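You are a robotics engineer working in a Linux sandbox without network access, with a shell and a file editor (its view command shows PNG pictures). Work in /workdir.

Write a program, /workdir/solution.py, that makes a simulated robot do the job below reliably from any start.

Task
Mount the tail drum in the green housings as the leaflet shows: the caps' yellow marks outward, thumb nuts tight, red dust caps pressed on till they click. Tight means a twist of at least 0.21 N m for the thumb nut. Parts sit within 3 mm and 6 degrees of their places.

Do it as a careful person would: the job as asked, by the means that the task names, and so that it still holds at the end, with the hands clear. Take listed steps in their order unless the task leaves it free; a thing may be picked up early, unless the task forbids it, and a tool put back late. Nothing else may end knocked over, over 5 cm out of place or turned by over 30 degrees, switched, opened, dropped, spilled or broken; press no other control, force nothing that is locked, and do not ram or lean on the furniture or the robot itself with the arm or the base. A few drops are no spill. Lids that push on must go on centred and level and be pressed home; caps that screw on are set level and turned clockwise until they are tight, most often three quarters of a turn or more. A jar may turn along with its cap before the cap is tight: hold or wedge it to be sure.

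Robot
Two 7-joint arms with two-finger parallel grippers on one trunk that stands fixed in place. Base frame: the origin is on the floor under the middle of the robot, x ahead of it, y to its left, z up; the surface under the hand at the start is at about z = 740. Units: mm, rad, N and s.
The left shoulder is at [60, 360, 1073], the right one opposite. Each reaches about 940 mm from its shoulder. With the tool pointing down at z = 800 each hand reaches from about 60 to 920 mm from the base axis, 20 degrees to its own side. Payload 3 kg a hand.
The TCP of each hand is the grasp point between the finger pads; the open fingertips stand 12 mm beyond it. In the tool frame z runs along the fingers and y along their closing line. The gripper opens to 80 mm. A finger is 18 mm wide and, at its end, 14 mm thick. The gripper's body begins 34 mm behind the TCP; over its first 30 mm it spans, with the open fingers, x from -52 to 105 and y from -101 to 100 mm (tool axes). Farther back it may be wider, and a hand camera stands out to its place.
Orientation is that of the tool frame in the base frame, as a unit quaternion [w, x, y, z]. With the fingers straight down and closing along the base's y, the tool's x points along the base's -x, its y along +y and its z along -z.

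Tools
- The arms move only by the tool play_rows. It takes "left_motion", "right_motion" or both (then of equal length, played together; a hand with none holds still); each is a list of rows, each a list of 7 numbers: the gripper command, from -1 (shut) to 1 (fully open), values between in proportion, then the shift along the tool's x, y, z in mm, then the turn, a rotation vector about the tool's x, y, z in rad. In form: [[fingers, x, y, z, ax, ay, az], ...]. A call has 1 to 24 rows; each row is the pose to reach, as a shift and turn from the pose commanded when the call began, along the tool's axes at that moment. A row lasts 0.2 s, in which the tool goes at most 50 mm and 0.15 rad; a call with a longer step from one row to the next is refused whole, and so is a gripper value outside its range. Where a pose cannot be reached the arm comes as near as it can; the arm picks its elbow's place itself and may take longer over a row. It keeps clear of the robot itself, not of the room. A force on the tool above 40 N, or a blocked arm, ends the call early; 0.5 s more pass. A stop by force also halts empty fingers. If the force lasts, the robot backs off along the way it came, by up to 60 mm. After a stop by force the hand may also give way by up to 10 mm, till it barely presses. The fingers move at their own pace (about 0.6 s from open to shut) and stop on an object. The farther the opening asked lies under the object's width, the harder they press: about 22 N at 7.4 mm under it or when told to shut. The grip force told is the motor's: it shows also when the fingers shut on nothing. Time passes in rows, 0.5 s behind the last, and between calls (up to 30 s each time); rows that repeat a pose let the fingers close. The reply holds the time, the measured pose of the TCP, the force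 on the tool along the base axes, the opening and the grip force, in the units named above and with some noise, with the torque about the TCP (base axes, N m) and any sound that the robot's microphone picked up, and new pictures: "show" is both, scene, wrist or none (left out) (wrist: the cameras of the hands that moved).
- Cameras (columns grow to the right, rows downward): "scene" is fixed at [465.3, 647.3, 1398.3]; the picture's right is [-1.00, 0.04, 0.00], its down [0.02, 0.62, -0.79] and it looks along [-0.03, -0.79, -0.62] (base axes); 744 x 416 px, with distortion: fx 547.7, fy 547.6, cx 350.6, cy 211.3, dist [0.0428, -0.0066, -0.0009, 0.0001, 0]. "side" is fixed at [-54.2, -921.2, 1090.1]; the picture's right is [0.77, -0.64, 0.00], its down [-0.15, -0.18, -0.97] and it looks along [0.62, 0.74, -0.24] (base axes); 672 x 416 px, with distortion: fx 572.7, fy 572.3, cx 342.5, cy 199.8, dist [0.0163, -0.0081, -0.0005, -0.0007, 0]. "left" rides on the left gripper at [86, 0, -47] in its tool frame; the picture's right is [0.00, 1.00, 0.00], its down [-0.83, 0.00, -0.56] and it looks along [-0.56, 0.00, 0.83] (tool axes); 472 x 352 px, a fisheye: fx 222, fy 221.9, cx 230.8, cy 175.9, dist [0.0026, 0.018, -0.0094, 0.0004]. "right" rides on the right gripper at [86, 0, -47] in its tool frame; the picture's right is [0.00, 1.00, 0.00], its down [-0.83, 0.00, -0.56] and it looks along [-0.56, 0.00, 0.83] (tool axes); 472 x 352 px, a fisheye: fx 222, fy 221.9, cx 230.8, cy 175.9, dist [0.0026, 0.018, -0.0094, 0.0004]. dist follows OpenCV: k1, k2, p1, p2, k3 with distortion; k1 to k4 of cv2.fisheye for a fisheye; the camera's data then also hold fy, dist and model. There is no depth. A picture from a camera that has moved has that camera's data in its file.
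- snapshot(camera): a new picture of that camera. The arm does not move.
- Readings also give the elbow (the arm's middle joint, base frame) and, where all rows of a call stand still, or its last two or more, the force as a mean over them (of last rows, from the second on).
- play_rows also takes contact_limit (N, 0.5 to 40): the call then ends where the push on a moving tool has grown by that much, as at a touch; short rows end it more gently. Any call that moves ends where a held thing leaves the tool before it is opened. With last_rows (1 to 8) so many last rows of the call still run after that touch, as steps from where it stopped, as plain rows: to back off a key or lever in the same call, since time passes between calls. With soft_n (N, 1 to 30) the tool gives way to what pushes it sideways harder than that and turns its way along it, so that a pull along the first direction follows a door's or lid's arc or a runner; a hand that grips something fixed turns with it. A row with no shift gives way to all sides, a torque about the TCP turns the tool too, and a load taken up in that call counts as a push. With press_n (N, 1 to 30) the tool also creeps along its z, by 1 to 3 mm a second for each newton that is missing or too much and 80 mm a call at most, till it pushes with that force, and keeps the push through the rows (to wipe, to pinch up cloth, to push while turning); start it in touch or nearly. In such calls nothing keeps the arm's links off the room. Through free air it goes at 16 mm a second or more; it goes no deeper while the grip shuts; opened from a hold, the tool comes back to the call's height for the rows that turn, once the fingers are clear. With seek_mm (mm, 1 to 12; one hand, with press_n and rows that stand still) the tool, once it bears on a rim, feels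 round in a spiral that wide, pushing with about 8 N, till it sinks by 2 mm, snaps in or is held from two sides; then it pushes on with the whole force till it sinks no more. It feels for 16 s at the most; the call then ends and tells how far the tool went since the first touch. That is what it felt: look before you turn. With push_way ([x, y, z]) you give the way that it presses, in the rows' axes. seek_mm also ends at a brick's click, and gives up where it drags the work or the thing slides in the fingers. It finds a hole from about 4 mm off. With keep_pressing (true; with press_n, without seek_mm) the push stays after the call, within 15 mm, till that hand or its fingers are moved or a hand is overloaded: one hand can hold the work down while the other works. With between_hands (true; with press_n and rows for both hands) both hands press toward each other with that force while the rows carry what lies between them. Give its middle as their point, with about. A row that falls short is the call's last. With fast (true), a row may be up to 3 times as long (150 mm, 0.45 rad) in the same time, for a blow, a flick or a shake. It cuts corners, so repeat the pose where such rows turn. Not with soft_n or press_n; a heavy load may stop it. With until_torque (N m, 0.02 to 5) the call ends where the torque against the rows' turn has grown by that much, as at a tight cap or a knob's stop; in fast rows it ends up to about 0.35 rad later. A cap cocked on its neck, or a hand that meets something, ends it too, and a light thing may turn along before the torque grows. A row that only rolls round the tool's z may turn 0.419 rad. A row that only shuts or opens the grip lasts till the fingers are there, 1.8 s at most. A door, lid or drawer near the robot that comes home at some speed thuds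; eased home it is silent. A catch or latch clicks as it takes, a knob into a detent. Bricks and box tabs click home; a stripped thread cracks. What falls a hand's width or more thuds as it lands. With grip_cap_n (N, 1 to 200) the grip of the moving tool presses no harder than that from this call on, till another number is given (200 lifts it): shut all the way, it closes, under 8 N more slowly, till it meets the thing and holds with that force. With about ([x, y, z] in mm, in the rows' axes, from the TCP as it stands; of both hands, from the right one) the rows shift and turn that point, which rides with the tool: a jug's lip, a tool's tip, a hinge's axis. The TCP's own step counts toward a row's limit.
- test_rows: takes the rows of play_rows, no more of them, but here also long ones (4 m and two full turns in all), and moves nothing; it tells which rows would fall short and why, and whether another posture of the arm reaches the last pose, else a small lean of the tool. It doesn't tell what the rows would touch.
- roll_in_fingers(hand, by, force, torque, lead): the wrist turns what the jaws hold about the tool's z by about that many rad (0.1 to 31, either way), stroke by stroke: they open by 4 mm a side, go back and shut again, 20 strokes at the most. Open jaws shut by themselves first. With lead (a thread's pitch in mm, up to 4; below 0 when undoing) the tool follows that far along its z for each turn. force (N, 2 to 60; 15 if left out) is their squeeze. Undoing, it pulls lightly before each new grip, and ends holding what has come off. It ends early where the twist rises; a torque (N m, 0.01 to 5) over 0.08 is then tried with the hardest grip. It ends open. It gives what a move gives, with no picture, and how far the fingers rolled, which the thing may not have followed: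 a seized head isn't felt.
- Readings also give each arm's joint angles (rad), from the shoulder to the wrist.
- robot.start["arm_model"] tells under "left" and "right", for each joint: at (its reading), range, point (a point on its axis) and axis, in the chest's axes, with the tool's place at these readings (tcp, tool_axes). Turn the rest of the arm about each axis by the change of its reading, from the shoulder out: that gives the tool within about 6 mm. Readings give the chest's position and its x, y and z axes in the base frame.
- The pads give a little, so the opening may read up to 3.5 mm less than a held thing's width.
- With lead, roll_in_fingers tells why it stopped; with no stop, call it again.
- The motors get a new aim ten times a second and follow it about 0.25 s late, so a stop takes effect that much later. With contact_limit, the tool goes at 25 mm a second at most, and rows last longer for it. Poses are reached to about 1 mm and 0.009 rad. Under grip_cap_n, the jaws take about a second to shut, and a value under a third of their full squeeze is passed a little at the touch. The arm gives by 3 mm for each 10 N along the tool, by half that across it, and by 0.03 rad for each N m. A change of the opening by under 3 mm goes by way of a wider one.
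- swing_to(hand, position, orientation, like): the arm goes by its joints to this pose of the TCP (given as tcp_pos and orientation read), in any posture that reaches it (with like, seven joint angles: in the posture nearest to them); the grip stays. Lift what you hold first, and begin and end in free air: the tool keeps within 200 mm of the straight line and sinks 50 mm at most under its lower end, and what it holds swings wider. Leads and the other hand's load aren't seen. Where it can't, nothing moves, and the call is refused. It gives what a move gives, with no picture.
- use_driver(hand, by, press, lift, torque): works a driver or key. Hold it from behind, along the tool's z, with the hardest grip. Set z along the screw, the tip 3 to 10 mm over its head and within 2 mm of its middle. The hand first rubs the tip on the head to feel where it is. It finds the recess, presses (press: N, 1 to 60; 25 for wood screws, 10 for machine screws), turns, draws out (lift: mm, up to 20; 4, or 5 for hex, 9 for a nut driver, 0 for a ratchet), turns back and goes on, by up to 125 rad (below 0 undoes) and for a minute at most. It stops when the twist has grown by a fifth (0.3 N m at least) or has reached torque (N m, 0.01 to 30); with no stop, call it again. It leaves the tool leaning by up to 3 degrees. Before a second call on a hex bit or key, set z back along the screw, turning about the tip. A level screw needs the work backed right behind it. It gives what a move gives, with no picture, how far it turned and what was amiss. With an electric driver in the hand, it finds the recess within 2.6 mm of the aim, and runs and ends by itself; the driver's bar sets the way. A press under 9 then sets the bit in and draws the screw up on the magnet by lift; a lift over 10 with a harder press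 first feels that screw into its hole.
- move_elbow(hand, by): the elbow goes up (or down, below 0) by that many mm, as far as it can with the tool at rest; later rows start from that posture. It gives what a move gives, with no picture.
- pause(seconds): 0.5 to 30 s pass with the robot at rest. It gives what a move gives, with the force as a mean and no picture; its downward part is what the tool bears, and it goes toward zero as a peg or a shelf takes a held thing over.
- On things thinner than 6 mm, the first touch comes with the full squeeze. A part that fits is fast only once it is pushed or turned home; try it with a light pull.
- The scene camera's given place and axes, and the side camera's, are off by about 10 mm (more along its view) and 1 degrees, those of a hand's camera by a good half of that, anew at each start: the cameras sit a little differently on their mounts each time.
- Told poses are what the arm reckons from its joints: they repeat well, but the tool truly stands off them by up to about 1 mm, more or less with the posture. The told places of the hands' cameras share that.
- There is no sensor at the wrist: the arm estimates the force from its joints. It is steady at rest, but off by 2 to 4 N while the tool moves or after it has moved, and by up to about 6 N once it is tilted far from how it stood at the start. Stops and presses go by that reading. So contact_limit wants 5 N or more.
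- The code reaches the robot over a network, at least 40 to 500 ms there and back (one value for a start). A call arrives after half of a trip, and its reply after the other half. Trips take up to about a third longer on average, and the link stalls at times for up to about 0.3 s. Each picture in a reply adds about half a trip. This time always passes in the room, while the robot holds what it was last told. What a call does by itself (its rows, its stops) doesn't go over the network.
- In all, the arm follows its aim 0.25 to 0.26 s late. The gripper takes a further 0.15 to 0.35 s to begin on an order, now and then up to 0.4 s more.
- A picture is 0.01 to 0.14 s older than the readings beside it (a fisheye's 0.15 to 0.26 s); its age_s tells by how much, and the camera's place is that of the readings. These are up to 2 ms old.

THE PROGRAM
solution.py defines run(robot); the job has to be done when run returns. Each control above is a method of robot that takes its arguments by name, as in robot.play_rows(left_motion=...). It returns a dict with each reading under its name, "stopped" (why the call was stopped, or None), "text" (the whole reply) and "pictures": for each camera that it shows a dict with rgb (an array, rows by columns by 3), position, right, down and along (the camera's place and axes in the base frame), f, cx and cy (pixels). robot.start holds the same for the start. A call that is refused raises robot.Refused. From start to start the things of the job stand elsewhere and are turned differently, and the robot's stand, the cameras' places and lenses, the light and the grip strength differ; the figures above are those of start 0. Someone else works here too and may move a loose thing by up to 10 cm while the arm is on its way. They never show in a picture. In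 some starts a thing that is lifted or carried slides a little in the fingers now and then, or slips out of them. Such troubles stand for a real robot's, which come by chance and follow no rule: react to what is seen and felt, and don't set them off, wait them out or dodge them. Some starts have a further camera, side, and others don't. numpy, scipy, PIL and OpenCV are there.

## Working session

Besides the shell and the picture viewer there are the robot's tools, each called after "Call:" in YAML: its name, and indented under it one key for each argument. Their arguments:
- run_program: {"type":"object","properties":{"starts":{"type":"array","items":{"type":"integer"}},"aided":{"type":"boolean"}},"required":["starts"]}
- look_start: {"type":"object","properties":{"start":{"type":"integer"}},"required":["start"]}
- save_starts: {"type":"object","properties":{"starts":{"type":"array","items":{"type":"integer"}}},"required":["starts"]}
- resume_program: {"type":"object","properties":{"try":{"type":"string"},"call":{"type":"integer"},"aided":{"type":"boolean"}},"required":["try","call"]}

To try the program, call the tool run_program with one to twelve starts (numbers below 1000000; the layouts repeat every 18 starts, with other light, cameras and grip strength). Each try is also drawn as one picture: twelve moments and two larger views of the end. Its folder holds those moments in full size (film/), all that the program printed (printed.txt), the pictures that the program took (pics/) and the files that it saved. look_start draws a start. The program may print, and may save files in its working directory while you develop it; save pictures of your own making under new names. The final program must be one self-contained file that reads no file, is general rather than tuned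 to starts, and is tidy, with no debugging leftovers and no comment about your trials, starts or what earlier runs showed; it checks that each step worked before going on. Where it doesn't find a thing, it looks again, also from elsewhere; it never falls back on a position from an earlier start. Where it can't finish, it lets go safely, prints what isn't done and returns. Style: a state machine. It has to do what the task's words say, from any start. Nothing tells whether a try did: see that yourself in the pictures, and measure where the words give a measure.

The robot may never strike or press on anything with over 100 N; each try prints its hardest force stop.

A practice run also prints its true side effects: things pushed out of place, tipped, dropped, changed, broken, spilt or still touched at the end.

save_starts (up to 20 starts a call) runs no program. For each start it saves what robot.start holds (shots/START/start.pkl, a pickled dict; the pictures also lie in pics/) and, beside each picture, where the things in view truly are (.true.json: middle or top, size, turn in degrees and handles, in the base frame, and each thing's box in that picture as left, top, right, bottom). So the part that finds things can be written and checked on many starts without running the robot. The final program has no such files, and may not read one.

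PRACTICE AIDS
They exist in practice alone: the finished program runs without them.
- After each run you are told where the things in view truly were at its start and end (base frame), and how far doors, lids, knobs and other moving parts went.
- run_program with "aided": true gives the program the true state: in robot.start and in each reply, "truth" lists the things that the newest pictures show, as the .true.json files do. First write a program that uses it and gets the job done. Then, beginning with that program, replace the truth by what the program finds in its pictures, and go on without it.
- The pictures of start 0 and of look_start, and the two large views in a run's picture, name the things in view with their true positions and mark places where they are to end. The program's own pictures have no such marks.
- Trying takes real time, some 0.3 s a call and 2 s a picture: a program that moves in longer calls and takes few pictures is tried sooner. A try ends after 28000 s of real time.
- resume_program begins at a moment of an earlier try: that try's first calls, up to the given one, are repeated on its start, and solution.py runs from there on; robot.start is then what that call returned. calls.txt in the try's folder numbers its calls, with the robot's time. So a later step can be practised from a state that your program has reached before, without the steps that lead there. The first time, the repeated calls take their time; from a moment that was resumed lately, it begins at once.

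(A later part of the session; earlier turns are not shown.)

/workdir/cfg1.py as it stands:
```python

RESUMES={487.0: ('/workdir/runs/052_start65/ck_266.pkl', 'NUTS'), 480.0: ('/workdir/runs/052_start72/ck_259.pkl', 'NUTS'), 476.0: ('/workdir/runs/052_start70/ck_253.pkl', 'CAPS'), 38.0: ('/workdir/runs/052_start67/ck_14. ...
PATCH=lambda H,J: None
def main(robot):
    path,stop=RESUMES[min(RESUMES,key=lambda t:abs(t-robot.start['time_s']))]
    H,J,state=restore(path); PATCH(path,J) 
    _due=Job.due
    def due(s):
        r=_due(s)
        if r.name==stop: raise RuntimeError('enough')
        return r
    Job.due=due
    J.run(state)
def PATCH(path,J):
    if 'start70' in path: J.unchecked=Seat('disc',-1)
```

Call:
run_program:
  starts: [88,89,90,91,92,93,94,95,96,97,98,99]

```text
start 88: the program ran to its end; ended at 1833 s after 649 calls; force stops 1, the hardest at 40 N; side effects: none; picture: runs/060_start88/film.png
truly, at the start (base frame, mm): tail drum middle [380.0, 129.0, 786.0], turned -91.0 degrees; drum shaft middle [377.0, -31.0, 768.0], turned -91.0 degrees; brass spacer middle [343.0, 376.0, 753.0], turned -45.0 degrees; ball bearing middle [522.0, 284.0, 760.0], turned -151.0 degrees; end disc middle [430.0, 277.0, 780.0], turned -79.0 degrees; housing cap middle [577.0, 374.0, 763.0], turned 46.0 degrees; brass spacer middle [542.0, -345.0, 753.0], turned -28.0 degrees; ball bearing middle [366.0, -181.0, 760.0], turned 12.0 degrees; end disc middle [521.0, -265.0, 780.0], turned -66.0 degrees; housing cap middle [680.0, -302.0, 763.0], turned 81.0 degrees; dust cap middle [467.0, -10.0, 748.0], turned -7.0 degrees; thumb nut middle [667.0, 144.0, 747.0], turned -64.0 degrees; thumb nut middle [565.0, 178.0, 747.0], turned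 -21.0 degrees; dust cap middle [708.0, 70.0, 748.0], turned 132.0 degrees; thumb nut middle [417.0, -344.0, 747.0], turned 91.0 degrees; thumb nut middle [721.0, -223.0, 747.0], turned -65.0 degrees
truly, at the end (base frame, mm): tail drum middle [559.0, 20.0, 783.0], turned -90.0 degrees; drum shaft middle [559.0, 20.0, 783.0], turned 90.0 degrees; brass spacer middle [559.0, 70.0, 783.0], turned 90.0 degrees; ball bearing middle [559.0, 91.0, 784.0], turned 90.0 degrees; end disc middle [559.0, 104.0, 784.0], turned -90.0 degrees; housing cap middle [559.0, 96.0, 807.0], turned 90.0 degrees; brass spacer middle [559.0, -31.0, 783.0], turned -90.0 degrees; ball bearing middle [559.0, -51.0, 784.0], turned -90.0 degrees; end disc middle [559.0, -64.0, 783.0], turned -90.0 degrees; housing cap middle [559.0, -56.0, 807.0], turned -91.0 degrees; dust cap middle [559.0, -56.0, 828.0], turned 10.0 degrees; thumb nut middle [605.0, 96.0, 813.0], turned -38.0 degrees; thumb nut middle [513.0, 96.0, 813.0], turned -57.0 degrees; dust cap middle [559.0, 96.0, 828.0], turned 28.0 degrees; thumb nut middle [605.0, -56.0, 813.0], turned -142.0 degrees; thumb nut middle [513.0, -56.0, 813.0], turned -57.0 degrees
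The tail drum is mounted.

start 89: the program ran to its end; ended at 1318 s after 727 calls; force stops 0; side effects: none; picture: runs/060_start89/film.png
truly, at the start (base frame, mm): tail drum middle [530.0, 129.0, 786.0], turned -92.0 degrees; drum shaft middle [525.0, -31.0, 768.0], turned -92.0 degrees; brass spacer middle [567.0, 249.0, 753.0], turned 178.0 degrees; ball bearing middle [438.0, 133.0, 760.0], turned 55.0 degrees; end disc middle [499.0, 212.0, 780.0], turned -95.0 degrees; housing cap middle [760.0, 329.0, 763.0], turned -40.0 degrees; brass spacer middle [654.0, -154.0, 753.0], turned -35.0 degrees; ball bearing middle [469.0, -258.0, 760.0], turned 175.0 degrees; end disc middle [498.0, -343.0, 780.0], turned -96.0 degrees; housing cap middle [843.0, -293.0, 763.0], turned -69.0 degrees; dust cap middle [600.0, 382.0, 748.0], turned -75.0 degrees; thumb nut middle [609.0, 329.0, 747.0], turned 98.0 degrees; thumb nut middle [424.0, 254.0, 747.0], turned -149.0 degrees; dust cap middle [517.0, -192.0, 748.0], turned -31.0 degrees; thumb nut middle [600.0, -170.0, 747.0], turned 14.0 degrees; thumb nut middle [653.0, -292.0, 747.0], turned 132.0 degrees
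truly, at the end (base frame, mm): tail drum middle [579.0, -130.0, 768.0], turned -53.0 degrees; drum shaft middle [581.0, -132.0, 767.0], turned 127.0 degrees; brass spacer middle [624.0, -225.0, 753.0], turned 100.0 degrees; ball bearing middle [438.0, 133.0, 760.0], turned 55.0 degrees; end disc middle [499.0, 212.0, 780.0], turned -95.0 degrees; housing cap middle [760.0, 329.0, 763.0], turned -40.0 degrees; brass spacer middle [654.0, -154.0, 753.0], turned -35.0 degrees; ball bearing middle [469.0, -258.0, 760.0], turned 175.0 degrees; end disc middle [498.0, -343.0, 780.0], turned -96.0 degrees; housing cap middle [843.0, -293.0, 763.0], turned -69.0 degrees; dust cap middle [600.0, 382.0, 748.0], turned -75.0 degrees; thumb nut middle [609.0, 329.0, 747.0], turned 98.0 degrees; thumb nut middle [424.0, 254.0, 747.0], turned -149.0 degrees; dust cap middle [517.0, -192.0, 748.0], turned -31.0 degrees; thumb nut middle [601.0, -182.0, 747.0], turned -29.0 degrees; thumb nut middle [653.0, -292.0, 747.0], turned 132.0 degrees
While putting on the spacers and bearings: the spacer does not find its way in.
While putting on the spacers and bearings: the spacer does not find its way in.
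While putting on the spacers and bearings: the spacer does not find its way in.
While putting on the spacers and bearings: the spacer does not find its way in.
While putting on the spacers and bearings: the spacer does not find its way in.
While putting on the spacers and bearings: the drum slipped out of the fingers.
Not done: taking up the drum; putting on the spacers and bearings; setting the drum into the housings; fitting the end discs; fitting the caps; fitting and tightening the thumb nuts; pressing on the dust caps; the last look at the work.

start 90: the program ran to its end; ended at 1738 s after 607 calls; force stops 0; side effects: none; picture: runs/060_start90/film.png
truly, at the start (base frame, mm): tail drum middle [415.0, -58.0, 786.0], turned -93.0 degrees; drum shaft middle [408.0, -218.0, 768.0], turned -93.0 degrees; brass spacer middle [476.0, 193.0, 753.0], turned -19.0 degrees; ball bearing middle [320.0, -119.0, 760.0], turned 147.0 degrees; end disc middle [396.0, 107.0, 780.0], turned -85.0 degrees; housing cap middle [602.0, 172.0, 763.0], turned 97.0 degrees; brass spacer middle [603.0, -478.0, 753.0], turned 124.0 degrees; ball bearing middle [497.0, -475.0, 760.0], turned -78.0 degrees; end disc middle [383.0, -445.0, 780.0], turned -77.0 degrees; housing cap middle [700.0, -442.0, 763.0], turned 166.0 degrees; dust cap middle [326.0, 173.0, 748.0], turned 107.0 degrees; thumb nut middle [426.0, 36.0, 747.0], turned -176.0 degrees; thumb nut middle [588.0, 34.0, 747.0], turned -27.0 degrees; dust cap middle [669.0, -208.0, 748.0], turned -77.0 degrees; thumb nut middle [556.0, -302.0, 747.0], turned -168.0 degrees; thumb nut middle [490.0, -380.0, 747.0], turned 74.0 degrees
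truly, at the end (base frame, mm): tail drum middle [557.0, -128.0, 783.0], turned -90.0 degrees; drum shaft middle [557.0, -128.0, 783.0], turned 90.0 degrees; brass spacer middle [557.0, -179.0, 783.0], turned 90.0 degrees; ball bearing middle [558.0, -58.0, 784.0], turned -90.0 degrees; end disc middle [558.0, -45.0, 784.0], turned -90.0 degrees; housing cap middle [558.0, -53.0, 807.0], turned 89.0 degrees; brass spacer middle [558.0, -78.0, 783.0], turned 90.0 degrees; ball bearing middle [557.0, -200.0, 784.0], turned -90.0 degrees; end disc middle [557.0, -212.0, 784.0], turned -90.0 degrees; housing cap middle [557.0, -204.0, 807.0], turned -91.0 degrees; dust cap middle [558.0, -53.0, 828.0], turned 98.0 degrees; thumb nut middle [604.0, -53.0, 813.0], turned 165.0 degrees; thumb nut middle [512.0, -52.0, 813.0], turned -63.0 degrees; dust cap middle [557.0, -204.0, 828.0], turned -16.0 degrees; thumb nut middle [603.0, -205.0, 813.0], turned -167.0 degrees; thumb nut middle [511.0, -204.0, 813.0], turned 95.0 degrees
The tail drum is mounted.

start 91: the program ran to its end; ended at 1975 s after 624 calls; force stops 0; side effects: none; picture: runs/060_start91/film.png
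truly, at the start (base frame, mm): tail drum middle [658.0, 234.0, 768.0], turned 162.0 degrees; drum shaft middle [594.0, -57.0, 768.0], turned -90.0 degrees; brass spacer middle [773.0, 347.0, 753.0], turned 60.0 degrees; ball bearing middle [473.0, 292.0, 760.0], turned -3.0 degrees; end disc middle [535.0, 189.0, 780.0], turned -95.0 degrees; housing cap middle [782.0, 156.0, 763.0], turned -109.0 degrees; brass spacer middle [665.0, -437.0, 753.0], turned 65.0 degrees; ball bearing middle [715.0, -344.0, 760.0], turned 125.0 degrees; end disc middle [559.0, -285.0, 780.0], turned -98.0 degrees; housing cap middle [695.0, -239.0, 763.0], turned 120.0 degrees; dust cap middle [695.0, 297.0, 748.0], turned 168.0 degrees; thumb nut middle [735.0, 279.0, 747.0], turned 10.0 degrees; thumb nut middle [674.0, 349.0, 747.0], turned -84.0 degrees; dust cap middle [516.0, -410.0, 748.0], turned -166.0 degrees; thumb nut middle [828.0, -405.0, 747.0], turned -97.0 degrees; thumb nut middle [774.0, -347.0, 747.0], turned -57.0 degrees
truly, at the end (base frame, mm): tail drum middle [707.0, -29.0, 783.0], turned 89.0 degrees; drum shaft middle [707.0, -29.0, 783.0], turned 89.0 degrees; brass spacer middle [708.0, 22.0, 783.0], turned -90.0 degrees; ball bearing middle [706.0, -101.0, 784.0], turned 89.0 degrees; end disc middle [708.0, 54.0, 783.0], turned -91.0 degrees; housing cap middle [708.0, 47.0, 807.0], turned 89.0 degrees; brass spacer middle [707.0, -80.0, 783.0], turned -91.0 degrees; ball bearing middle [708.0, 42.0, 784.0], turned -91.0 degrees; end disc middle [706.0, -113.0, 784.0], turned -91.0 degrees; housing cap middle [706.0, -105.0, 807.0], turned -91.0 degrees; dust cap middle [708.0, 47.0, 828.0], turned 122.0 degrees; thumb nut middle [754.0, 46.0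, 813.0], turned -65.0 degrees; thumb nut middle [662.0, 47.0, 813.0], turned -158.0 degrees; dust cap middle [706.0, -105.0, 828.0], turned -46.0 degrees; thumb nut middle [752.0, -106.0, 813.0], turned -53.0 degrees; thumb nut middle [660.0, -105.0, 813.0], turned -44.0 degrees
While taking up the drum: the spacer slipped out of the fingers.
The tail drum is mounted.

start 92: the program ran to its end; ended at 2231 s after 694 calls; force stops 0; side effects: none; picture: runs/060_start92/film.png
truly, at the start (base frame, mm): tail drum middle [602.0, 426.0, 768.0], turned -94.0 degrees; drum shaft middle [452.0, -20.0, 768.0], turned -90.0 degrees; brass spacer middle [362.0, 353.0, 753.0], turned 110.0 degrees; ball bearing middle [375.0, 90.0, 760.0], turned -135.0 degrees; end disc middle [404.0, 238.0, 780.0], turned -91.0 degrees; housing cap middle [675.0, 283.0, 763.0], turned 173.0 degrees; brass spacer middle [469.0, -327.0, 753.0], turned -144.0 degrees; ball bearing middle [367.0, 42.0, 760.0], turned 73.0 degrees; end disc middle [470.0, -250.0, 780.0], turned -83.0 degrees; housing cap middle [741.0, -217.0, 763.0], turned -38.0 degrees; dust cap middle [581.0, 214.0, 748.0], turned -158.0 degrees; thumb nut middle [716.0, 156.0, 747.0], turned 6.0 degrees; thumb nut middle [713.0, -12.0, 747.0], turned -70.0 degrees; dust cap middle [655.0, -197.0, 748.0], turned 109.0 degrees; thumb nut middle [566.0, -263.0, 747.0], turned -34.0 degrees; thumb nut middle [383.0, -283.0, 747.0], turned -109.0 degrees
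truly, at the end (base frame, mm): tail drum middle [608.0, 69.0, 783.0], turned -90.0 degrees; drum shaft middle [608.0, 69.0, 783.0], turned 90.0 degrees; brass spacer middle [608.0, 18.0, 783.0], turned -91.0 degrees; ball bearing middle [608.0, -3.0, 784.0], turned 90.0 degrees; end disc middle [609.0, 152.0, 784.0], turned -90.0 degrees; housing cap middle [609.0, 144.0, 807.0], turned 90.0 degrees; brass spacer middle [608.0, 119.0, 783.0], turned 89.0 degrees; ball bearing middle [609.0, 140.0, 784.0], turned -90.0 degrees; end disc middle [607.0, -15.0, 783.0], turned -90.0 degrees; housing cap middle [608.0, -8.0, 807.0], turned -91.0 degrees; dust cap middle [608.0, -8.0, 828.0], turned -160.0 degrees; thumb nut middle [654.0, -8.0, 813.0], turned -33.0 degrees; thumb nut middle [562.0, -7.0, 813.0], turned -37.0 degrees; dust cap middle [609.0, 144.0, 828.0], turned 139.0 degrees; thumb nut middle [655.0, 144.0, 813.0], turned -56.0 degrees; thumb nut middle [563.0, 145.0, 813.0], turned -102.0 degrees
While taking up the drum: the spacer slipped out of the fingers.
The tail drum is mounted.

start 93: the program ran to its end; ended at 2016 s after 676 calls; force stops 0; side effects: none; picture: runs/060_start93/film.png
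truly, at the start (base frame, mm): tail drum middle [558.0, 420.0, 768.0], turned 172.0 degrees; drum shaft middle [319.0, 9.0, 768.0], turned -82.0 degrees; brass spacer middle [622.0, 292.0, 753.0], turned -84.0 degrees; ball bearing middle [471.0, 337.0, 751.0], turned 1.0 degrees; end disc middle [439.0, 262.0, 780.0], turned -89.0 degrees; housing cap middle [514.0, 299.0, 763.0], turned 176.0 degrees; brass spacer middle [733.0, -204.0, 753.0], turned 4.0 degrees; ball bearing middle [419.0, -167.0, 760.0], turned 65.0 degrees; end disc middle [330.0, -279.0, 780.0], turned -100.0 degrees; housing cap middle [538.0, -214.0, 763.0], turned -17.0 degrees; dust cap middle [460.0, 215.0, 748.0], turned 176.0 degrees; thumb nut middle [337.0, 273.0, 747.0], turned 2.0 degrees; thumb nut middle [641.0, 162.0, 747.0], turned 24.0 degrees; dust cap middle [754.0, -196.0, 748.0], turned -139.0 degrees; thumb nut middle [440.0, -236.0, 747.0], turned -2.0 degrees; thumb nut middle [640.0, 49.0, 747.0], turned -61.0 degrees
truly, at the end (base frame, mm): tail drum middle [509.0, 69.0, 783.0], turned 90.0 degrees; drum shaft middle [508.0, 69.0, 783.0], turned 90.0 degrees; brass spacer middle [508.0, 19.0, 783.0], turned 90.0 degrees; end disc middle [509.0, 153.0, 783.0], turned -91.0 degrees; housing cap middle [509.0, 146.0, 807.0], turned 89.0 degrees; brass spacer middle [509.0, 120.0, 783.0], turned 90.0 degrees; ball bearing middle [509.0, 141.0, 784.0], turned -90.0 degrees; end disc middle [508.0, -14.0, 783.0], turned -90.0 degrees; housing cap middle [508.0, -7.0, 807.0], turned -90.0 degrees; dust cap middle [508.0, -7.0, 828.0], turned 176.0 degrees; thumb nut middle [555.0, 145.0, 813.0], turned -140.0 degrees; thumb nut middle [462.0, -6.0, 813.0], turned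 -58.0 degrees; dust cap middle [509.0, 146.0, 828.0], turned -124.0 degrees; thumb nut middle [463.0, 146.0, 813.0], turned 8.0 degrees; thumb nut middle [554.0, -7.0, 813.0], turned -171.0 degrees; steel roller middle [352.0, -445.0, 775.0], turned 0.0 degrees
The tail drum is mounted.

start 94: the program ran to its end; ended at 1952 s after 662 calls; force stops 0; side effects: none; picture: runs/060_start94/film.png
truly, at the start (base frame, mm): tail drum middle [514.0, 255.0, 768.0], turned -93.0 degrees; drum shaft middle [400.0, -90.0, 768.0], turned -90.0 degrees; brass spacer middle [477.0, 114.0, 753.0], turned 161.0 degrees; ball bearing middle [423.0, 139.0, 760.0], turned 6.0 degrees; end disc middle [360.0, 156.0, 779.0], turned -118.0 degrees; housing cap middle [625.0, 191.0, 763.0], turned 121.0 degrees; brass spacer middle [357.0, -353.0, 753.0], turned 36.0 degrees; ball bearing middle [574.0, -281.0, 760.0], turned 101.0 degrees; end disc middle [429.0, -318.0, 780.0], turned -119.0 degrees; housing cap middle [585.0, -391.0, 763.0], turned -9.0 degrees; dust cap middle [463.0, -107.0, 748.0], turned 86.0 degrees; thumb nut middle [686.0, 289.0, 747.0], turned 75.0 degrees; thumb nut middle [334.0, 97.0, 747.0], turned 95.0 degrees; dust cap middle [738.0, -310.0, 748.0], turned 83.0 degrees; thumb nut middle [336.0, -245.0, 747.0], turned 12.0 degrees; thumb nut middle [662.0, -101.0, 747.0], turned -95.0 degrees
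truly, at the end (base frame, mm): tail drum middle [558.0, -28.0, 783.0], turned -90.0 degrees; drum shaft middle [558.0, -28.0, 783.0], turned 90.0 degrees; brass spacer middle [559.0, 22.0, 783.0], turned -90.0 degrees; ball bearing middle [559.0, 42.0, 784.0], turned -90.0 degrees; end disc middle [559.0, 54.0, 783.0], turned -90.0 degrees; housing cap middle [559.0, 47.0, 807.0], turned 89.0 degrees; brass spacer middle [558.0, -79.0, 783.0], turned 90.0 degrees; ball bearing middle [558.0, -100.0, 784.0], turned -90.0 degrees; end disc middle [558.0, -112.0, 783.0], turned -90.0 degrees; housing cap middle [558.0, -105.0, 807.0], turned -90.0 degrees; dust cap middle [558.0, -105.0, 828.0], turned 102.0 degrees; thumb nut middle [512.0, 47.0, 813.0], turned 8.0 degrees; thumb nut middle [604.0, 47.0, 813.0], turned 30.0 degrees; dust cap middle [559.0, 47.0, 828.0], turned 126.0 degrees; thumb nut middle [512.0, -105.0, 813.0], turned -5.0 degrees; thumb nut middle [604.0, -105.0, 813.0], turned 16.0 degrees
The tail drum is mounted.

start 95: the program ran to its end; ended at 2203 s after 706 calls; force stops 0; side effects: none; picture: runs/060_start95/film.png
truly, at the start (base frame, mm): tail drum middle [531.0, 256.0, 768.0], turned -23.0 degrees; drum shaft middle [369.0, -44.0, 768.0], turned -94.0 degrees; brass spacer middle [416.0, 201.0, 753.0], turned -119.0 degrees; ball bearing middle [456.0, 111.0, 760.0], turned -12.0 degrees; end disc middle [410.0, 245.0, 780.0], turned -90.0 degrees; housing cap middle [640.0, 218.0, 763.0], turned 170.0 degrees; brass spacer middle [687.0, -182.0, 753.0], turned 75.0 degrees; ball bearing middle [354.0, -386.0, 760.0], turned -54.0 degrees; end disc middle [419.0, -295.0, 780.0], turned -96.0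 degrees; housing cap middle [526.0, -195.0, 763.0], turned 159.0 degrees; dust cap middle [483.0, 222.0, 748.0], turned -114.0 degrees; thumb nut middle [347.0, 377.0, 747.0], turned -33.0 degrees; thumb nut middle [672.0, 7.0, 747.0], turned -60.0 degrees; dust cap middle [623.0, -177.0, 748.0], turned 131.0 degrees; thumb nut middle [612.0, -254.0, 747.0], turned -85.0 degrees; thumb nut middle [690.0, -112.0, 747.0], turned 178.0 degrees
truly, at the end (base frame, mm): tail drum middle [559.0, 19.0, 783.0], turned -91.0 degrees; drum shaft middle [559.0, 20.0, 783.0], turned 89.0 degrees; brass spacer middle [558.0, -31.0, 783.0], turned 89.0 degrees; ball bearing middle [558.0, -53.0, 784.0], turned -91.0 degrees; end disc middle [560.0, 102.0, 783.0], turned -91.0 degrees; housing cap middle [560.0, 95.0, 807.0], turned 90.0 degrees; brass spacer middle [560.0, 70.0, 783.0], turned 89.0 degrees; ball bearing middle [560.0, 90.0, 784.0], turned 89.0 degrees; end disc middle [557.0, -65.0, 784.0], turned -91.0 degrees; housing cap middle [558.0, -58.0, 807.0], turned -91.0 degrees; dust cap middle [560.0, 95.0, 828.0], turned -145.0 degrees; thumb nut middle [511.0, -56.0, 813.0], turned 105.0 degrees; thumb nut middle [603.0, -58.0, 813.0], turned -41.0 degrees; dust cap middle [558.0, -58.0, 828.0], turned 160.0 degrees; thumb nut middle [514.0, 96.0, 813.0], turned -82.0 degrees; thumb nut middle [606.0, 94.0, 813.0], turned -118.0 degrees
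The tail drum is mounted.

start 96: the program ran to its end; ended at 1895 s after 704 calls; force stops 1, the hardest at 40 N; side effects: none; picture: runs/060_start96/film.png
truly, at the start (base frame, mm): tail drum middle [638.0, 288.0, 768.0], turned -80.0 degrees; drum shaft middle [363.0, 57.0, 768.0], turned -84.0 degrees; brass spacer middle [433.0, 223.0, 753.0], turned -154.0 degrees; ball bearing middle [556.0, 449.0, 760.0], turned 40.0 degrees; end disc middle [376.0, 331.0, 780.0], turned -91.0 degrees; housing cap middle [279.0, 357.0, 763.0], turned -180.0 degrees; brass spacer middle [310.0, -111.0, 753.0], turned 147.0 degrees; ball bearing middle [270.0, -9.0, 760.0], turned 65.0 degrees; end disc middle [334.0, -268.0, 780.0], turned -112.0 degrees; housing cap middle [469.0, -163.0, 763.0], turned -1.0 degrees; dust cap middle [484.0, 250.0, 748.0], turned 7.0 degrees; thumb nut middle [484.0, 290.0, 747.0], turned -169.0 degrees; thumb nut middle [636.0, 76.0, 747.0], turned 29.0 degrees; dust cap middle [623.0, -75.0, 748.0], turned -4.0 degrees; thumb nut middle [531.0, -157.0, 747.0], turned -7.0 degrees; thumb nut middle [622.0, 24.0, 747.0], turned 99.0 degrees
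truly, at the end (base frame, mm): tail drum middle [508.0, 72.0, 783.0], turned -90.0 degrees; drum shaft middle [508.0, 71.0, 783.0], turned 90.0 degrees; brass spacer middle [508.0, 122.0, 783.0], turned 90.0 degrees; ball bearing middle [508.0, 142.0, 784.0], turned -90.0 degrees; end disc middle [507.0, 154.0, 783.0], turned -90.0 degrees; housing cap middle [508.0, -4.0, 807.0], turned -90.0 degrees; brass spacer middle [508.0, 21.0, 783.0], turned -90.0 degrees; ball bearing middle [508.0, 0.0, 784.0], turned -90.0 degrees; end disc middle [508.0, -12.0, 783.0], turned -90.0 degrees; housing cap middle [508.0, 147.0, 807.0], turned 90.0 degrees; dust cap middle [508.0, 147.0, 828.0], turned -22.0 degrees; thumb nut middle [554.0, 147.0, 813.0], turned 136.0 degrees; thumb nut middle [462.0, -5.0, 813.0], turned -134.0 degrees; dust cap middle [508.0, -4.0, 828.0], turned -49.0 degrees; thumb nut middle [462.0, 147.0, 813.0], turned -35.0 degrees; thumb nut middle [554.0, -5.0, 813.0], turned -34.0 degrees
The tail drum is mounted.

start 97: the program ran to its end; ended at 493 s after 207 calls; force stops 0; side effects: ball bearing on the floor; picture: runs/060_start97/film.png
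truly, at the start (base frame, mm): tail drum middle [381.0, 14.0, 786.0], turned -97.0 degrees; drum shaft middle [362.0, -145.0, 768.0], turned -97.0 degrees; brass spacer middle [615.0, 83.0, 753.0], turned -111.0 degrees; ball bearing middle [336.0, 273.0, 760.0], turned 154.0 degrees; end disc middle [410.0, 145.0, 780.0], turned -90.0 degrees; housing cap middle [420.0, 97.0, 763.0], turned -89.0 degrees; brass spacer middle [597.0, -415.0, 753.0], turned 15.0 degrees; ball bearing middle [340.0, -362.0, 760.0], turned 81.0 degrees; end disc middle [410.0, -405.0, 780.0], turned -90.0 degrees; housing cap middle [537.0, -305.0, 763.0], turned -32.0 degrees; dust cap middle [449.0, 9.0, 748.0], turned 111.0 degrees; thumb nut middle [562.0, 188.0, 747.0], turned 116.0 degrees; thumb nut middle [538.0, 269.0, 747.0], turned 155.0 degrees; dust cap middle [345.0, -267.0, 748.0], turned -171.0 degrees; thumb nut middle [438.0, -475.0, 747.0], turned 65.0 degrees; thumb nut middle [675.0, -117.0, 747.0], turned -10.0 degrees
truly, at the end (base frame, mm): tail drum middle [637.0, 147.0, 768.0], turned -60.0 degrees; drum shaft middle [637.0, 147.0, 767.0], turned 120.0 degrees; brass spacer middle [667.0, 96.0, 767.0], turned 120.0 degrees; ball bearing middle [396.0, 549.0, 7.0], turned -95.0 degrees; end disc middle [410.0, 145.0, 780.0], turned -90.0 degrees; housing cap middle [420.0, 97.0, 763.0], turned -89.0 degrees; brass spacer middle [612.0, 191.0, 767.0], turned -60.0 degrees; ball bearing middle [602.0, 208.0, 767.0], turned -60.0 degrees; end disc middle [410.0, -405.0, 780.0], turned -90.0 degrees; housing cap middle [537.0, -305.0, 763.0], turned -32.0 degrees; dust cap middle [449.0, 9.0, 748.0], turned 111.0 degrees; thumb nut middle [562.0, 188.0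, 747.0], turned 116.0 degrees; thumb nut middle [538.0, 269.0, 747.0], turned 155.0 degrees; dust cap middle [345.0, -267.0, 748.0], turned -171.0 degrees; thumb nut middle [438.0, -475.0, 747.0], turned 65.0 degrees; thumb nut middle [675.0, -117.0, 747.0], turned -10.0 degrees
While putting on the spacers and bearings: the bearing slipped out of the fingers.
While putting on the spacers and bearings: no bearing is seen within reach.
While putting on the spacers and bearings: no bearing is seen within reach.
While putting on the spacers and bearings: no bearing is seen within reach.
While putting on the spacers and bearings: no bearing is seen within reach.
While putting on the spacers and bearings: no bearing is seen within reach.
Not done: putting on the spacers and bearings; setting the drum into the housings; fitting the end discs; fitting the caps; fitting and tightening the thumb nuts; pressing on the dust caps; the last look at the work.

start 98: the program ran to its end; ended at 1949 s after 634 calls; force stops 0; side effects: none; picture: runs/060_start98/film.png
truly, at the start (base frame, mm): tail drum middle [583.0, 290.0, 768.0], turned -73.0 degrees; drum shaft middle [414.0, -109.0, 768.0], turned -91.0 degrees; brass spacer middle [687.0, 126.0, 753.0], turned 37.0 degrees; ball bearing middle [360.0, 265.0, 760.0], turned 16.0 degrees; end disc middle [410.0, 195.0, 780.0], turned -90.0 degrees; housing cap middle [519.0, 181.0, 763.0], turned 96.0 degrees; brass spacer middle [351.0, -221.0, 753.0], turned 51.0 degrees; ball bearing middle [342.0, -143.0, 760.0], turned 172.0 degrees; end disc middle [410.0, -339.0, 780.0], turned -90.0 degrees; housing cap middle [602.0, -198.0, 763.0], turned -106.0 degrees; dust cap middle [450.0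, 125.0, 748.0], turned 107.0 degrees; thumb nut middle [673.0, 194.0, 747.0], turned 20.0 degrees; thumb nut middle [505.0, 274.0, 747.0], turned -14.0 degrees; dust cap middle [668.0, -30.0, 748.0], turned 56.0 degrees; thumb nut middle [436.0, -397.0, 747.0], turned 150.0 degrees; thumb nut middle [513.0, -303.0, 747.0], turned 144.0 degrees
truly, at the end (base frame, mm): tail drum middle [558.0, -29.0, 783.0], turned -90.0 degrees; drum shaft middle [558.0, -29.0, 783.0], turned 90.0 degrees; brass spacer middle [558.0, 21.0, 783.0], turned -90.0 degrees; ball bearing middle [558.0, -100.0, 784.0], turned 90.0 degrees; end disc middle [558.0, 54.0, 783.0], turned -90.0 degrees; housing cap middle [558.0, 46.0, 807.0], turned 90.0 degrees; brass spacer middle [558.0, -80.0, 783.0], turned -90.0 degrees; ball bearing middle [558.0, 42.0, 784.0], turned 90.0 degrees; end disc middle [558.0, -113.0, 783.0], turned -90.0 degrees; housing cap middle [557.0, -105.0, 807.0], turned -90.0 degrees; dust cap middle [558.0, 46.0, 828.0], turned 92.0 degrees; thumb nut middle [512.0, 47.0, 813.0], turned -32.0 degrees; thumb nut middle [604.0, 47.0, 813.0], turned 54.0 degrees; dust cap middle [557.0, -105.0, 828.0], turned 84.0 degrees; thumb nut middle [604.0, -105.0, 813.0], turned -81.0 degrees; thumb nut middle [512.0, -105.0, 813.0], turned 169.0 degrees
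The tail drum is mounted.

start 99: the program ran to its end; ended at 2115 s after 747 calls; force stops 0; side effects: none; picture: runs/060_start99/film.png
truly, at the start (base frame, mm): tail drum middle [525.0, 301.0, 768.0], turned 67.0 degrees; drum shaft middle [426.0, -72.0, 768.0], turned -91.0 degrees; brass spacer middle [645.0, 259.0, 753.0], turned -90.0 degrees; ball bearing middle [359.0, 343.0, 760.0], turned 174.0 degrees; end disc middle [410.0, 167.0, 780.0], turned -82.0 degrees; housing cap middle [528.0, 173.0, 763.0], turned 130.0 degrees; brass spacer middle [426.0, -438.0, 753.0], turned -142.0 degrees; ball bearing middle [428.0, -203.0, 760.0], turned -78.0 degrees; end disc middle [354.0, -371.0, 780.0], turned -103.0 degrees; housing cap middle [327.0, -170.0, 763.0], turned -174.0 degrees; dust cap middle [333.0, 256.0, 748.0], turned 103.0 degrees; thumb nut middle [674.0, 307.0, 747.0], turned -29.0 degrees; thumb nut middle [669.0, 126.0, 747.0], turned 61.0 degrees; dust cap middle [397.0, -401.0, 748.0], turned 88.0 degrees; thumb nut middle [606.0, -193.0, 747.0], turned 121.0 degrees; thumb nut middle [669.0, -184.0, 747.0], turned -83.0 degrees
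truly, at the end (base frame, mm): tail drum middle [558.0, -30.0, 783.0], turned 90.0 degrees; drum shaft middle [558.0, -29.0, 783.0], turned 90.0 degrees; brass spacer middle [558.0, -80.0, 783.0], turned -90.0 degrees; ball bearing middle [559.0, 41.0, 784.0], turned -90.0 degrees; end disc middle [558.0, -113.0, 783.0], turned -90.0 degrees; housing cap middle [558.0, -105.0, 807.0], turned -90.0 degrees; brass spacer middle [559.0, 21.0, 783.0], turned -91.0 degrees; ball bearing middle [558.0, -101.0, 784.0], turned 90.0 degrees; end disc middle [559.0, 53.0, 783.0], turned -90.0 degrees; housing cap middle [559.0, 46.0, 807.0], turned 89.0 degrees; dust cap middle [558.0, -105.0, 828.0], turned 87.0 degrees; thumb nut middle [513.0, 46.0, 813.0], turned -102.0 degrees; thumb nut middle [605.0, 46.0, 813.0], turned -55.0 degrees; dust cap middle [559.0, 46.0, 828.0], turned -145.0 degrees; thumb nut middle [512.0, -106.0, 813.0], turned 110.0 degrees; thumb nut middle [604.0, -106.0, 813.0], turned -16.0 degrees
While taking up the drum: the spacer slipped out of the fingers.
While fitting the end discs: the disc slipped out of the fingers.
The tail drum is mounted.
```

View /workdir/runs/060_start89/film.png

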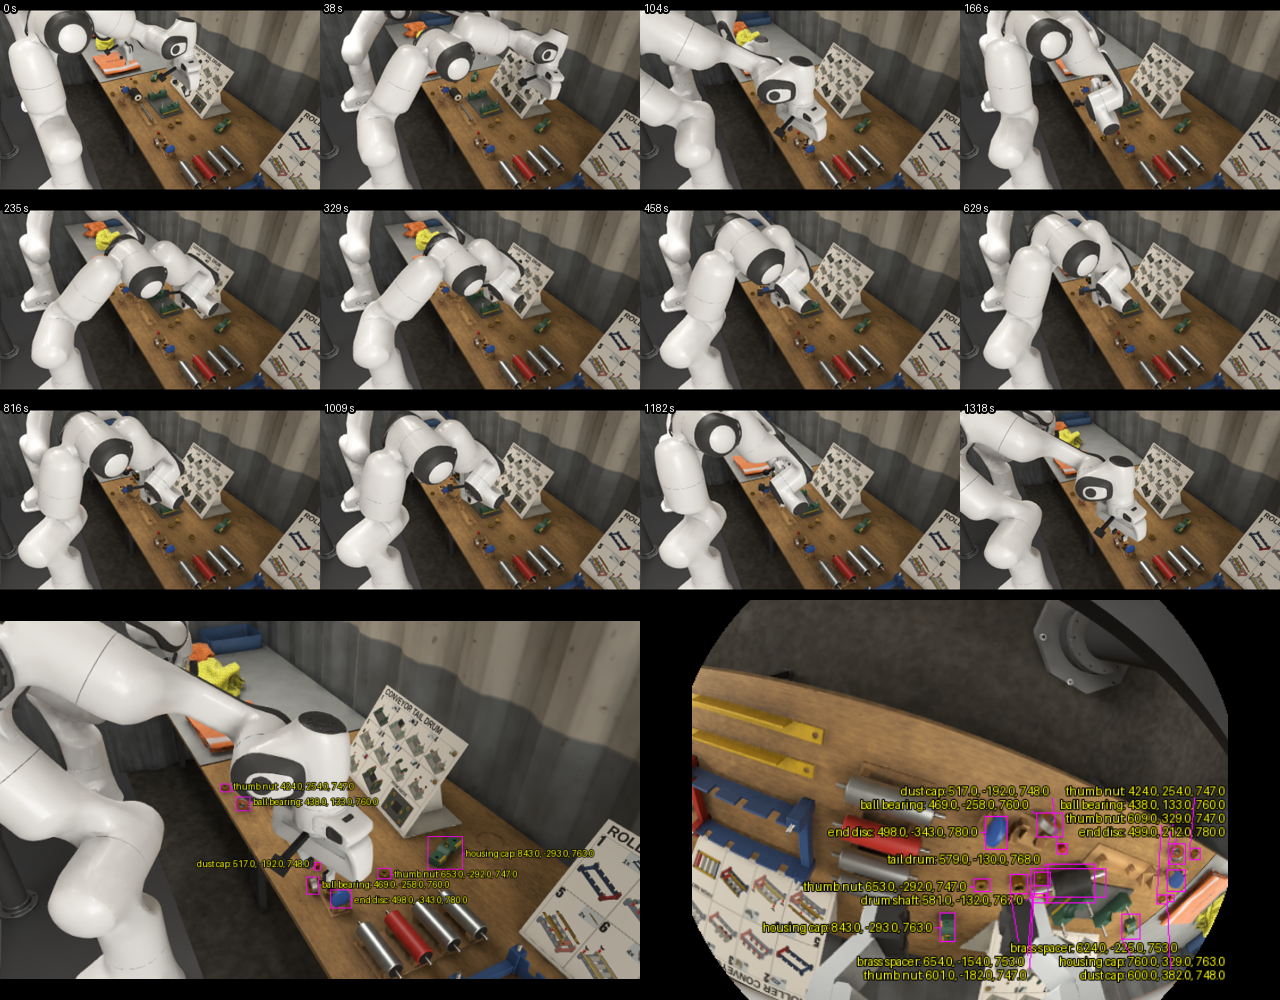

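```bash
cd /workdir; ls runs/060_start89 runs/060_start89/film; ls runs/060_start89/pics | wc -l; sed -n 1,140p runs/060_start89/calls.txt | cut -c1-150
```

```text
runs/060_start89:
calls.txt
film
film.png
pics
printed.txt
solution.py

runs/060_start89/film:
00_0s.png
01_38s.png
02_104s.png
03_166s.png
04_235s.png
05_329s.png
06_458s.png
07_629s.png
08_816s.png
09_1009s.png
10_1182s.png
11_1318s.png
786
1 1.6 s play_rows
2 5.2 s play_rows
3 7.0 s play_rows
4 10.4 s play_rows
5 12.4 s play_rows
6 16.0 s play_rows
7 17.8 s play_rows
8 21.1 s play_rows
9 22.9 s play_rows
10 32.4 s play_rows
11 33.4 s play_rows
12 35.6 s play_rows
13 38.0 s play_rows
14 40.1 s play_rows
15 70.0 s test_rows
16 71.7 s play_rows
17 71.8 s test_rows
18 76.3 s play_rows
19 77.3 s play_rows
20 81.1 s play_rows
21 82.6 s play_rows
22 84.1 s play_rows
23 84.5 s test_rows
24 85.9 s play_rows
25 86.1 s test_rows
26 91.5 s play_rows
27 92.3 s play_rows
28 93.9 s play_rows
29 95.4 s play_rows
30 96.8 s play_rows
31 98.5 s play_rows
32 98.8 s test_rows
33 100.0 s play_rows
34 100.2 s test_rows
35 103.6 s play_rows
36 104.6 s play_rows
37 108.3 s play_rows
38 110.1 s play_rows
39 111.5 s play_rows
40 111.7 s test_rows
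41 115.5 s play_rows
42 118.7 s swing_to
43 118.9 s snapshot
44 121.3 s play_rows
45 121.4 s test_rows
46 125.3 s play_rows
47 126.3 s play_rows
48 129.9 s play_rows
49 131.5 s play_rows
50 132.9 s play_rows
51 133.0 s test_rows
52 138.5 s play_rows
53 140.1 s play_rows
54 140.2 s test_rows
55 142.7 s play_rows
56 144.6 s play_rows
57 146.3 s play_rows
58 149.3 s play_rows
59 150.8 s play_rows
60 154.3 s play_rows
61 155.5 s play_rows
62 157.1 s play_rows
63 157.3 s snapshot
64 160.0 s play_rows
65 161.4 s play_rows
66 164.3 s play_rows
67 166.0 s play_rows
68 166.2 s snapshot
69 167.3 s play_rows
70 167.5 s test_rows
71 172.3 s play_rows
72 173.5 s play_rows
73 177.2 s play_rows
74 178.7 s play_rows
75 180.1 s play_rows
76 180.3 s test_rows
77 185.1 s play_rows
78 185.3 s test_rows
79 186.8 s play_rows
80 188.9 s play_rows
81 190.6 s play_rows
82 193.2 s play_rows
83 194.6 s play_rows
84 194.8 s snapshot
85 197.7 s play_rows
86 197.9 s snapshot
87 200.8 s play_rows
88 200.9 s snapshot
89 204.4 s play_rows
90 206.1 s play_rows
91 209.0 s play_rows
92 210.6 s play_rows
93 210.8 s snapshot
94 213.3 s play_rows
95 215.0 s play_rows
96 217.4 s play_rows
97 218.8 s play_rows
98 219.0 s snapshot
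99 222.0 s play_rows
100 222.1 s snapshot
101 224.8 s play_rows
102 224.9 s snapshot
103 228.5 s play_rows
104 230.1 s play_rows
105 233.0 s play_rows
106 234.7 s play_rows
107 234.8 s snapshot
108 237.3 s play_rows
109 239.0 s play_rows
110 241.4 s play_rows
111 242.8 s play_rows
112 243.0 s snapshot
113 246.0 s play_rows
114 246.1 s snapshot
115 248.8 s play_rows
116 248.9 s snapshot
117 252.5 s play_rows
118 254.1 s play_rows
119 257.0 s play_rows
120 258.6 s play_rows
121 258.8 s snapshot
122 261.3 s play_rows
123 263.0 s play_rows
124 265.4 s play_rows
125 267.0 s play_rows
126 267.2 s snapshot
127 270.1 s play_rows
128 270.3 s snapshot
129 273.0 s play_rows
130 273.1 s snapshot
131 276.6 s play_rows
132 278.1 s play_rows
133 281.0 s play_rows
134 282.6 s play_rows
135 282.7 s snapshot
136 285.2 s play_rows
137 287.0 s play_rows
138 289.4 s play_rows
139 290.8 s play_rows
140 291.0 s snapshot
```

```bash
cd /workdir; ls runs/060_start89/pics | grep png | sed -n 25,80p | tr '\n' ' '; cat mont.py; cat hook.py dev.py mkcfg.py
```

```text
017_left.png 017_right.png 018_left.png 018_right.png 020_left.png 020_right.png 025_left.png 028_left.png 037_left.png 046_left.png 049_left.png 057_left.png 060_right.png 063_right.png 072_left.png 073_right.png 074_right.png 077_right.png 081_left.png 084_right.png 088_left.png 091_right.png 093_right.png 100_left.png 102_right.png 103_right.png 105_right.png 106_left.png 109_left.png 111_left.png 113_right.png 117_left.png 118_right.png 119_right.png 121_right.png 122_left.png 125_left.png 127_left.png 129_right.png 133_left.png 134_right.png 135_right.png 137_right.png 138_left.png 140_left.png 143_left.png 145_right.png 148_left.png 149_right.png 150_right.png 153_right.png 154_left.png 156_left.png 158_left.png 160_right.png 164_left.png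 import sys,cv2,numpy as np
def mont(files,out,cols=3,sc=1.0):
    ims=[cv2.imread(f) if isinstance(f,str) else f for f in files]
    if sc!=1: ims=[cv2.resize(i,None,fx=sc,fy=sc,interpolation=cv2.INTER_CUBIC if sc>1 else cv2.INTER_AREA) for i in ims]
    h=max(i.shape[0] for i in ims); w=max(i.shape[1] for i in ims)
    rows=(len(ims)+cols-1)//cols
    M=np.zeros((rows*h,cols*w,3),np.uint8)
    for k,i in enumerate(ims):
        i=i.copy()
        if isinstance(files[k],str): cv2.putText(i,files[k].split('/')[-1][:-4],(3,14),0,0.5,(0,255,255),1)
        M[k//cols*h:k//cols*h+i.shape[0],k%cols*w:k%cols*w+i.shape[1]]=i
    cv2.imwrite(out,M)
if __name__=='__main__':
    mont(sys.argv[4:],sys.argv[1],int(sys.argv[2]),float(sys.argv[3]))
# ---- development hooks
import pickle, time, traceback, re
np.set_printoptions(precision=2,suppress=True,linewidth=170)
LOG={'views':[],'notes':[],'calls':0}
def pz(p): return (p.p.copy(),p.R.copy())
_look=Arm.look
def look(self):
    new=self.sighting[0] is not self.link.reply
    v=_look(self)
    if new:
        v.n=len(LOG['views'])
        LOG['views'].append(dict(side=self.side,call=LOG['calls'],jpg=cv2.imencode('.png',v.rgb.astype(np.uint8))[1],told=pz(v.told),pose=pz(v.pose),tool=pz(v.tool),width=self.width,focal=v.focal,centre=v.centre,dist=v.dist))
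    return v
Arm.look=look
_call=Link.call
def call(self,control,**a):
    r=_call(self,control,**a)
    extra=[l for l in r['text'].split('\n') if l and not l.startswith(('left_','right_','time_s','chest','left joints','right joints','pictures','stops so far'))]
    if r['stopped'] or extra or control=='swing_to': print('   [%d t%.0f]'%(LOG['calls'],r['time_s']),control,(r['stopped'] or '').replace('the force on the tool changed by as much as was asked','TOUCH').split(';')[0],[e[:200] for e in extra if not r['stopped'] or r['stopped'] not in e])
    return r
Link.call=call
_fit=fit
def fit(shape,guess,views,*a,**k):
    f=_fit(shape,guess,views,*a,**k)
    name=[n for n,s in SHAPES.items() if s is shape] or ['base' if shape is BASE else '?']
    if LOG.get('on',True): LOG['notes'].append((name[0],[getattr(v,'n',-1) for v in views],pz(guess),pz(f.pose),f.support,f.count))
    return f
def save(): pickle.dump(LOG,open('log.pkl','wb'))
_ch=Arm.check_hold
def check_hold(self,view,screens=()):
    k=self.held.pose; LOG['on']=False; h=_ch(self,view,screens); LOG['on']=True
    r=fit(self.held.shape,view.tool@h,[View.bare(view)],[2.5,1,2.5,.3,3,.5],view.tool.R,screens,reaches=(2,1.5)); f=view.tool.inv@r.pose
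    if self.held.kind!='drum' or k is not self.held.pose: print('   hold v%d'%view.n,self.held.kind,'SLID' if k is not self.held.pose else '',k.p,'firm',h.p-k.p,'free',f.p-k.p,'ax',(h.axis*np.sign(h.axis@k.axis)-k.axis)/DEG,'%.2f'%r.support)
    return h
Arm.check_hold=check_hold
import copy
def bare(v): w=copy.copy(v); w.screens=v.screens[:1]; return w
View.bare=staticmethod(bare)
_pick=Hands.pick
def pick(self,g):
    p=g.part.pose; ok=_pick(self,g); print('pick',g.arm.side,g.part.kind,'cost %.1f'%g.cost,ok,g.part.pose.p,'moved',g.part.pose.p-p.p,'merit %.2f'%g.part.merit,'w',g.arm.width,g.arm.held and g.arm.held.pose.p,'t%.0f'%self.link.reply['time_s']); return ok
Hands.pick=pick
import io,os
class Counting:
    def __init__(s,r): s.r=r; s.n=0
    def __getattr__(s,k):
        v=getattr(s.r,k)
        if k in('start','Refused'): return v
        def f(**a):
            s.n+=1; LOG['calls']=s.n; return v(**a)
        return f
def named():
    d={('g',k):v for k,v in globals().items() if isinstance(v,(type,Shape)) and getattr(v,'__module__','')==Pose.__module__}
    d.update({('s',k):v for k,v in SHAPES.items()}); d.update({('t',k):v for k,v in TRAYS.items()}); d['robot',]=LOG['robot']; return d
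View.__getstate__=lambda s:{k:(v.astype(np.uint8) if k=='rgb' else v) for k,v in s.__dict__.items() if k not in('opponent','tints','clear','bare_wood')}
def _ss(s,d): s.__dict__.update(d); s.rgb=s.rgb.astype(np.float32)
View.__setstate__=_ss
def checkpoint(name,obj):
    ids={id(v):k for k,v in named().items()}
    class P(pickle.Pickler):
        def persistent_id(s,o): return ids.get(id(o)) or (('reply',) if isinstance(o,dict) and 'time_s' in o else None)
    P(open('ck_%d.pkl'%LOG['robot'].n,'wb')).dump(obj)
def restore(path):
    d=named(); d['reply',]=LOG['robot'].start
    class U(pickle.Unpickler):
        def persistent_load(s,k): return d[k]
    LOG['robot'].n=int(path.split('_')[-1][:-4])
    o=U(open(path,'rb')).load()
    H=o[0] if isinstance(o,tuple) else o
    H=getattr(H,'hands',H)
    for a in H.arms: a.sighting=None,None
    return o
_run=globals().get('run')
def run(robot):
    LOG['robot']=Counting(robot)
    try: globals().get('main',_run)(LOG['robot'])
    except Exception: traceback.print_exc(file=__import__('sys').stdout)
    LOG.pop('robot'); save(); print(' '*3000)
# ---- development prints and checkpoints
def wrap_(cls,name,after):
    old=getattr(cls,name)
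    def f(self,*a,**k):
        r=old(self,*a,**k); after(self,r,*a,**k); return r
    f.__name__=name; setattr(cls,name,f)
def T_(H): return H.link.reply['time_s']
wrap_(Site,'look_at',lambda s,r,*a,**k: print('   base v%d'%s.views[-1].n,s.bench.base.p,'%.2f'%(heading(s.bench.base.R[:,0])/DEG),'%.2f'%LOG['notes'][-1][4],len(s.views)))
wrap_(Site,'lower',lambda s,r,*a,**k: print('   lowered',s.arm.held.kind,'%.1f'%s.height()))
wrap_(Site,'find',lambda s,r,seat,*a,**k: print('   find v%d'%s.views[-1].n,seat,r,'%.2f'%LOG['notes'][-1][4]))
_lk=likeness; CC=[]
def likeness(a,b): r=_lk(a,b); CC.append(r); return r
wrap_(Stack,'near_end_shift',lambda s,r: print('   near v%d'%s.holder.look().n,r,'shaft %.1f'%s.shaft))
def ts(s,r,b): print('   tip v%d'%s.holder.look().n,r,'%.2f@%d'%(max(CC),np.argmax(CC)-6)); CC.clear()
wrap_(Stack,'tip_stayed',ts)
wrap_(Arm,'can_go',lambda s,r,g: r or print('UNREACHABLE',s.side,g[-1].p.round(),re.sub(r'.*hand would fall short: row[ 0-9,]*|\(1 is at the shoulder\)','',LOG['asked'])[:200]))
wrap_(Arm,'swing',lambda s,r,*a: print('   SWING',s.side,s.pose.p,s.reading('joint angles')))
wrap_(Link,'ask',lambda s,r,*a,**k: LOG.__setitem__('asked',r.get('text','')))
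wrap_(Stack,'note_miss',lambda s,r: print('MISS',s.feeder.held.kind,s.misses))
wrap_(Stack,'aim',lambda s,r,*a: print('   aim mismatch',s.mismatch))
wrap_(Stack,'thread',lambda s,r,*a: print('   rings',{k:round(float(v),1) for k,v in s.rings.items()}))
wrap_(Hands,'put_down',lambda s,r,*a: print('FERRY put down',s.bench.loose[-1].kind,s.bench.loose[-1].pose.p))
wrap_(Hands,'calibrate',lambda s,r,*a: print('calib',[a.camera_error.p for a in s.arms]))
_ts=Bench.take_stock
def take_stock(s,*a):
    LOG['on']=False; _ts(s,*a); LOG['on']=True
    print('stock',s.base.p,' '.join('%s(%d,%d,%d)%.2f'%(p.kind,*p.pose.p,p.merit) for p in s.loose))
Bench.take_stock=take_stock
_fa=Bench.find_again
def find_again(s,p,v):
    LOG['on']=False; r=_fa(s,p,v); LOG['on']=True; print('AGAIN',p.kind,p.pose.p,'->',r and (r.pose.p,r.pose.axis,round(r.merit,2))); return r
Bench.find_again=find_again
def truth_(H): return ' '.join('%s(%d,%d,%d|%d,%s)'%(t['name'].split()[-1],*t['centre'],t['yaw'],t.get('tilt')) for t in H.link.reply.get('truth',[]))
def job_run(self,state=State.SURVEY):
    while state is not State.END:
        print('STATE',state.name,'t%.0f'%T_(self.hands),'call',LOG['robot'].n,'j',[[round(x,1) for x in a.reading('joint angles')[:3]] for a in self.hands.arms])
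        if state is not State.SURVEY: checkpoint(state.name,(self.hands,self,state))
        try: state=self.states[state]() or self.due()
        except Trouble as trouble:
            print(f"TROUBLE While {state.value}: {trouble}.",'t%.0f'%T_(self.hands),'call',LOG['robot'].n,'views',len(LOG['views'])); print('   truth',truth_(self.hands))
            state=self.after_trouble(state)
Job.run=job_run
_fe=Arm.feel
def feel(s,goal,force=TOUCH,look=False,slack=3.0):
    v=_fe(s,goal,force,look,slack)
    if slack==5: print('   pushed short %.1f'%(norm(goal.p-s.pose.p)-2))
    return v
Arm.feel=feel
RESUME=None
def main(robot):
    if RESUME:
        H,J,state=restore(RESUME); J.run(state)
    else: Job(robot).run()

Bench.first_views=Bench.first_parts=[]
wrap_(Hands,'hand_over',lambda s,r,g: print('PASSED',s.other(g).side,s.other(g).held.kind,s.other(g).held.pose.p,s.other(g).held.pose.axis,s.other(g).width))
wrap_(Hands,'draw_out',lambda s,r,a,p: print('DRAWN',a.side,p.kind,p.pose.p,a.pose.p))
Job.unchecked=None
# mkcfg.py RUN:CALL[:STOPSTATE] ...  -> cfg1.py (picks the checkpoint by the robot's time)
import sys,re
d={}
for a in sys.argv[1:]:
    r,c,*s=a.split(':')
    t=[float(m) for m in re.findall(r'STATE \w+ t(\d+) call %s '%c,open(f'/workdir/runs/{r}/printed.txt').read())][0]
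    d[t]=(f'/workdir/runs/{r}/ck_{c}.pkl',s[0] if s else None)
open('/workdir/cfg1.py','w').write('''
RESUMES=%r
PATCH=lambda H,J: None
def main(robot):
    path,stop=RESUMES[min(RESUMES,key=lambda t:abs(t-robot.start['time_s']))]
    H,J,state=restore(path); PATCH(path,J) 
    _due=Job.due
    def due(s):
        r=_due(s)
        if r.name==stop: raise RuntimeError('enough')
        return r
    Job.due=due
    J.run(state)
'''%d)
print(d)
```

```bash
cd /workdir/runs/060_start89/pics; python /workdir/mont.py /workdir/v/a.png 3 1.0 081_left.png 084_right.png 088_left.png 100_left.png 102_right.png 103_right.png 105_right.png 106_left.png 109_left.png 111_left.png 113_right.png 117_left.png
```

```text
(no output)
```

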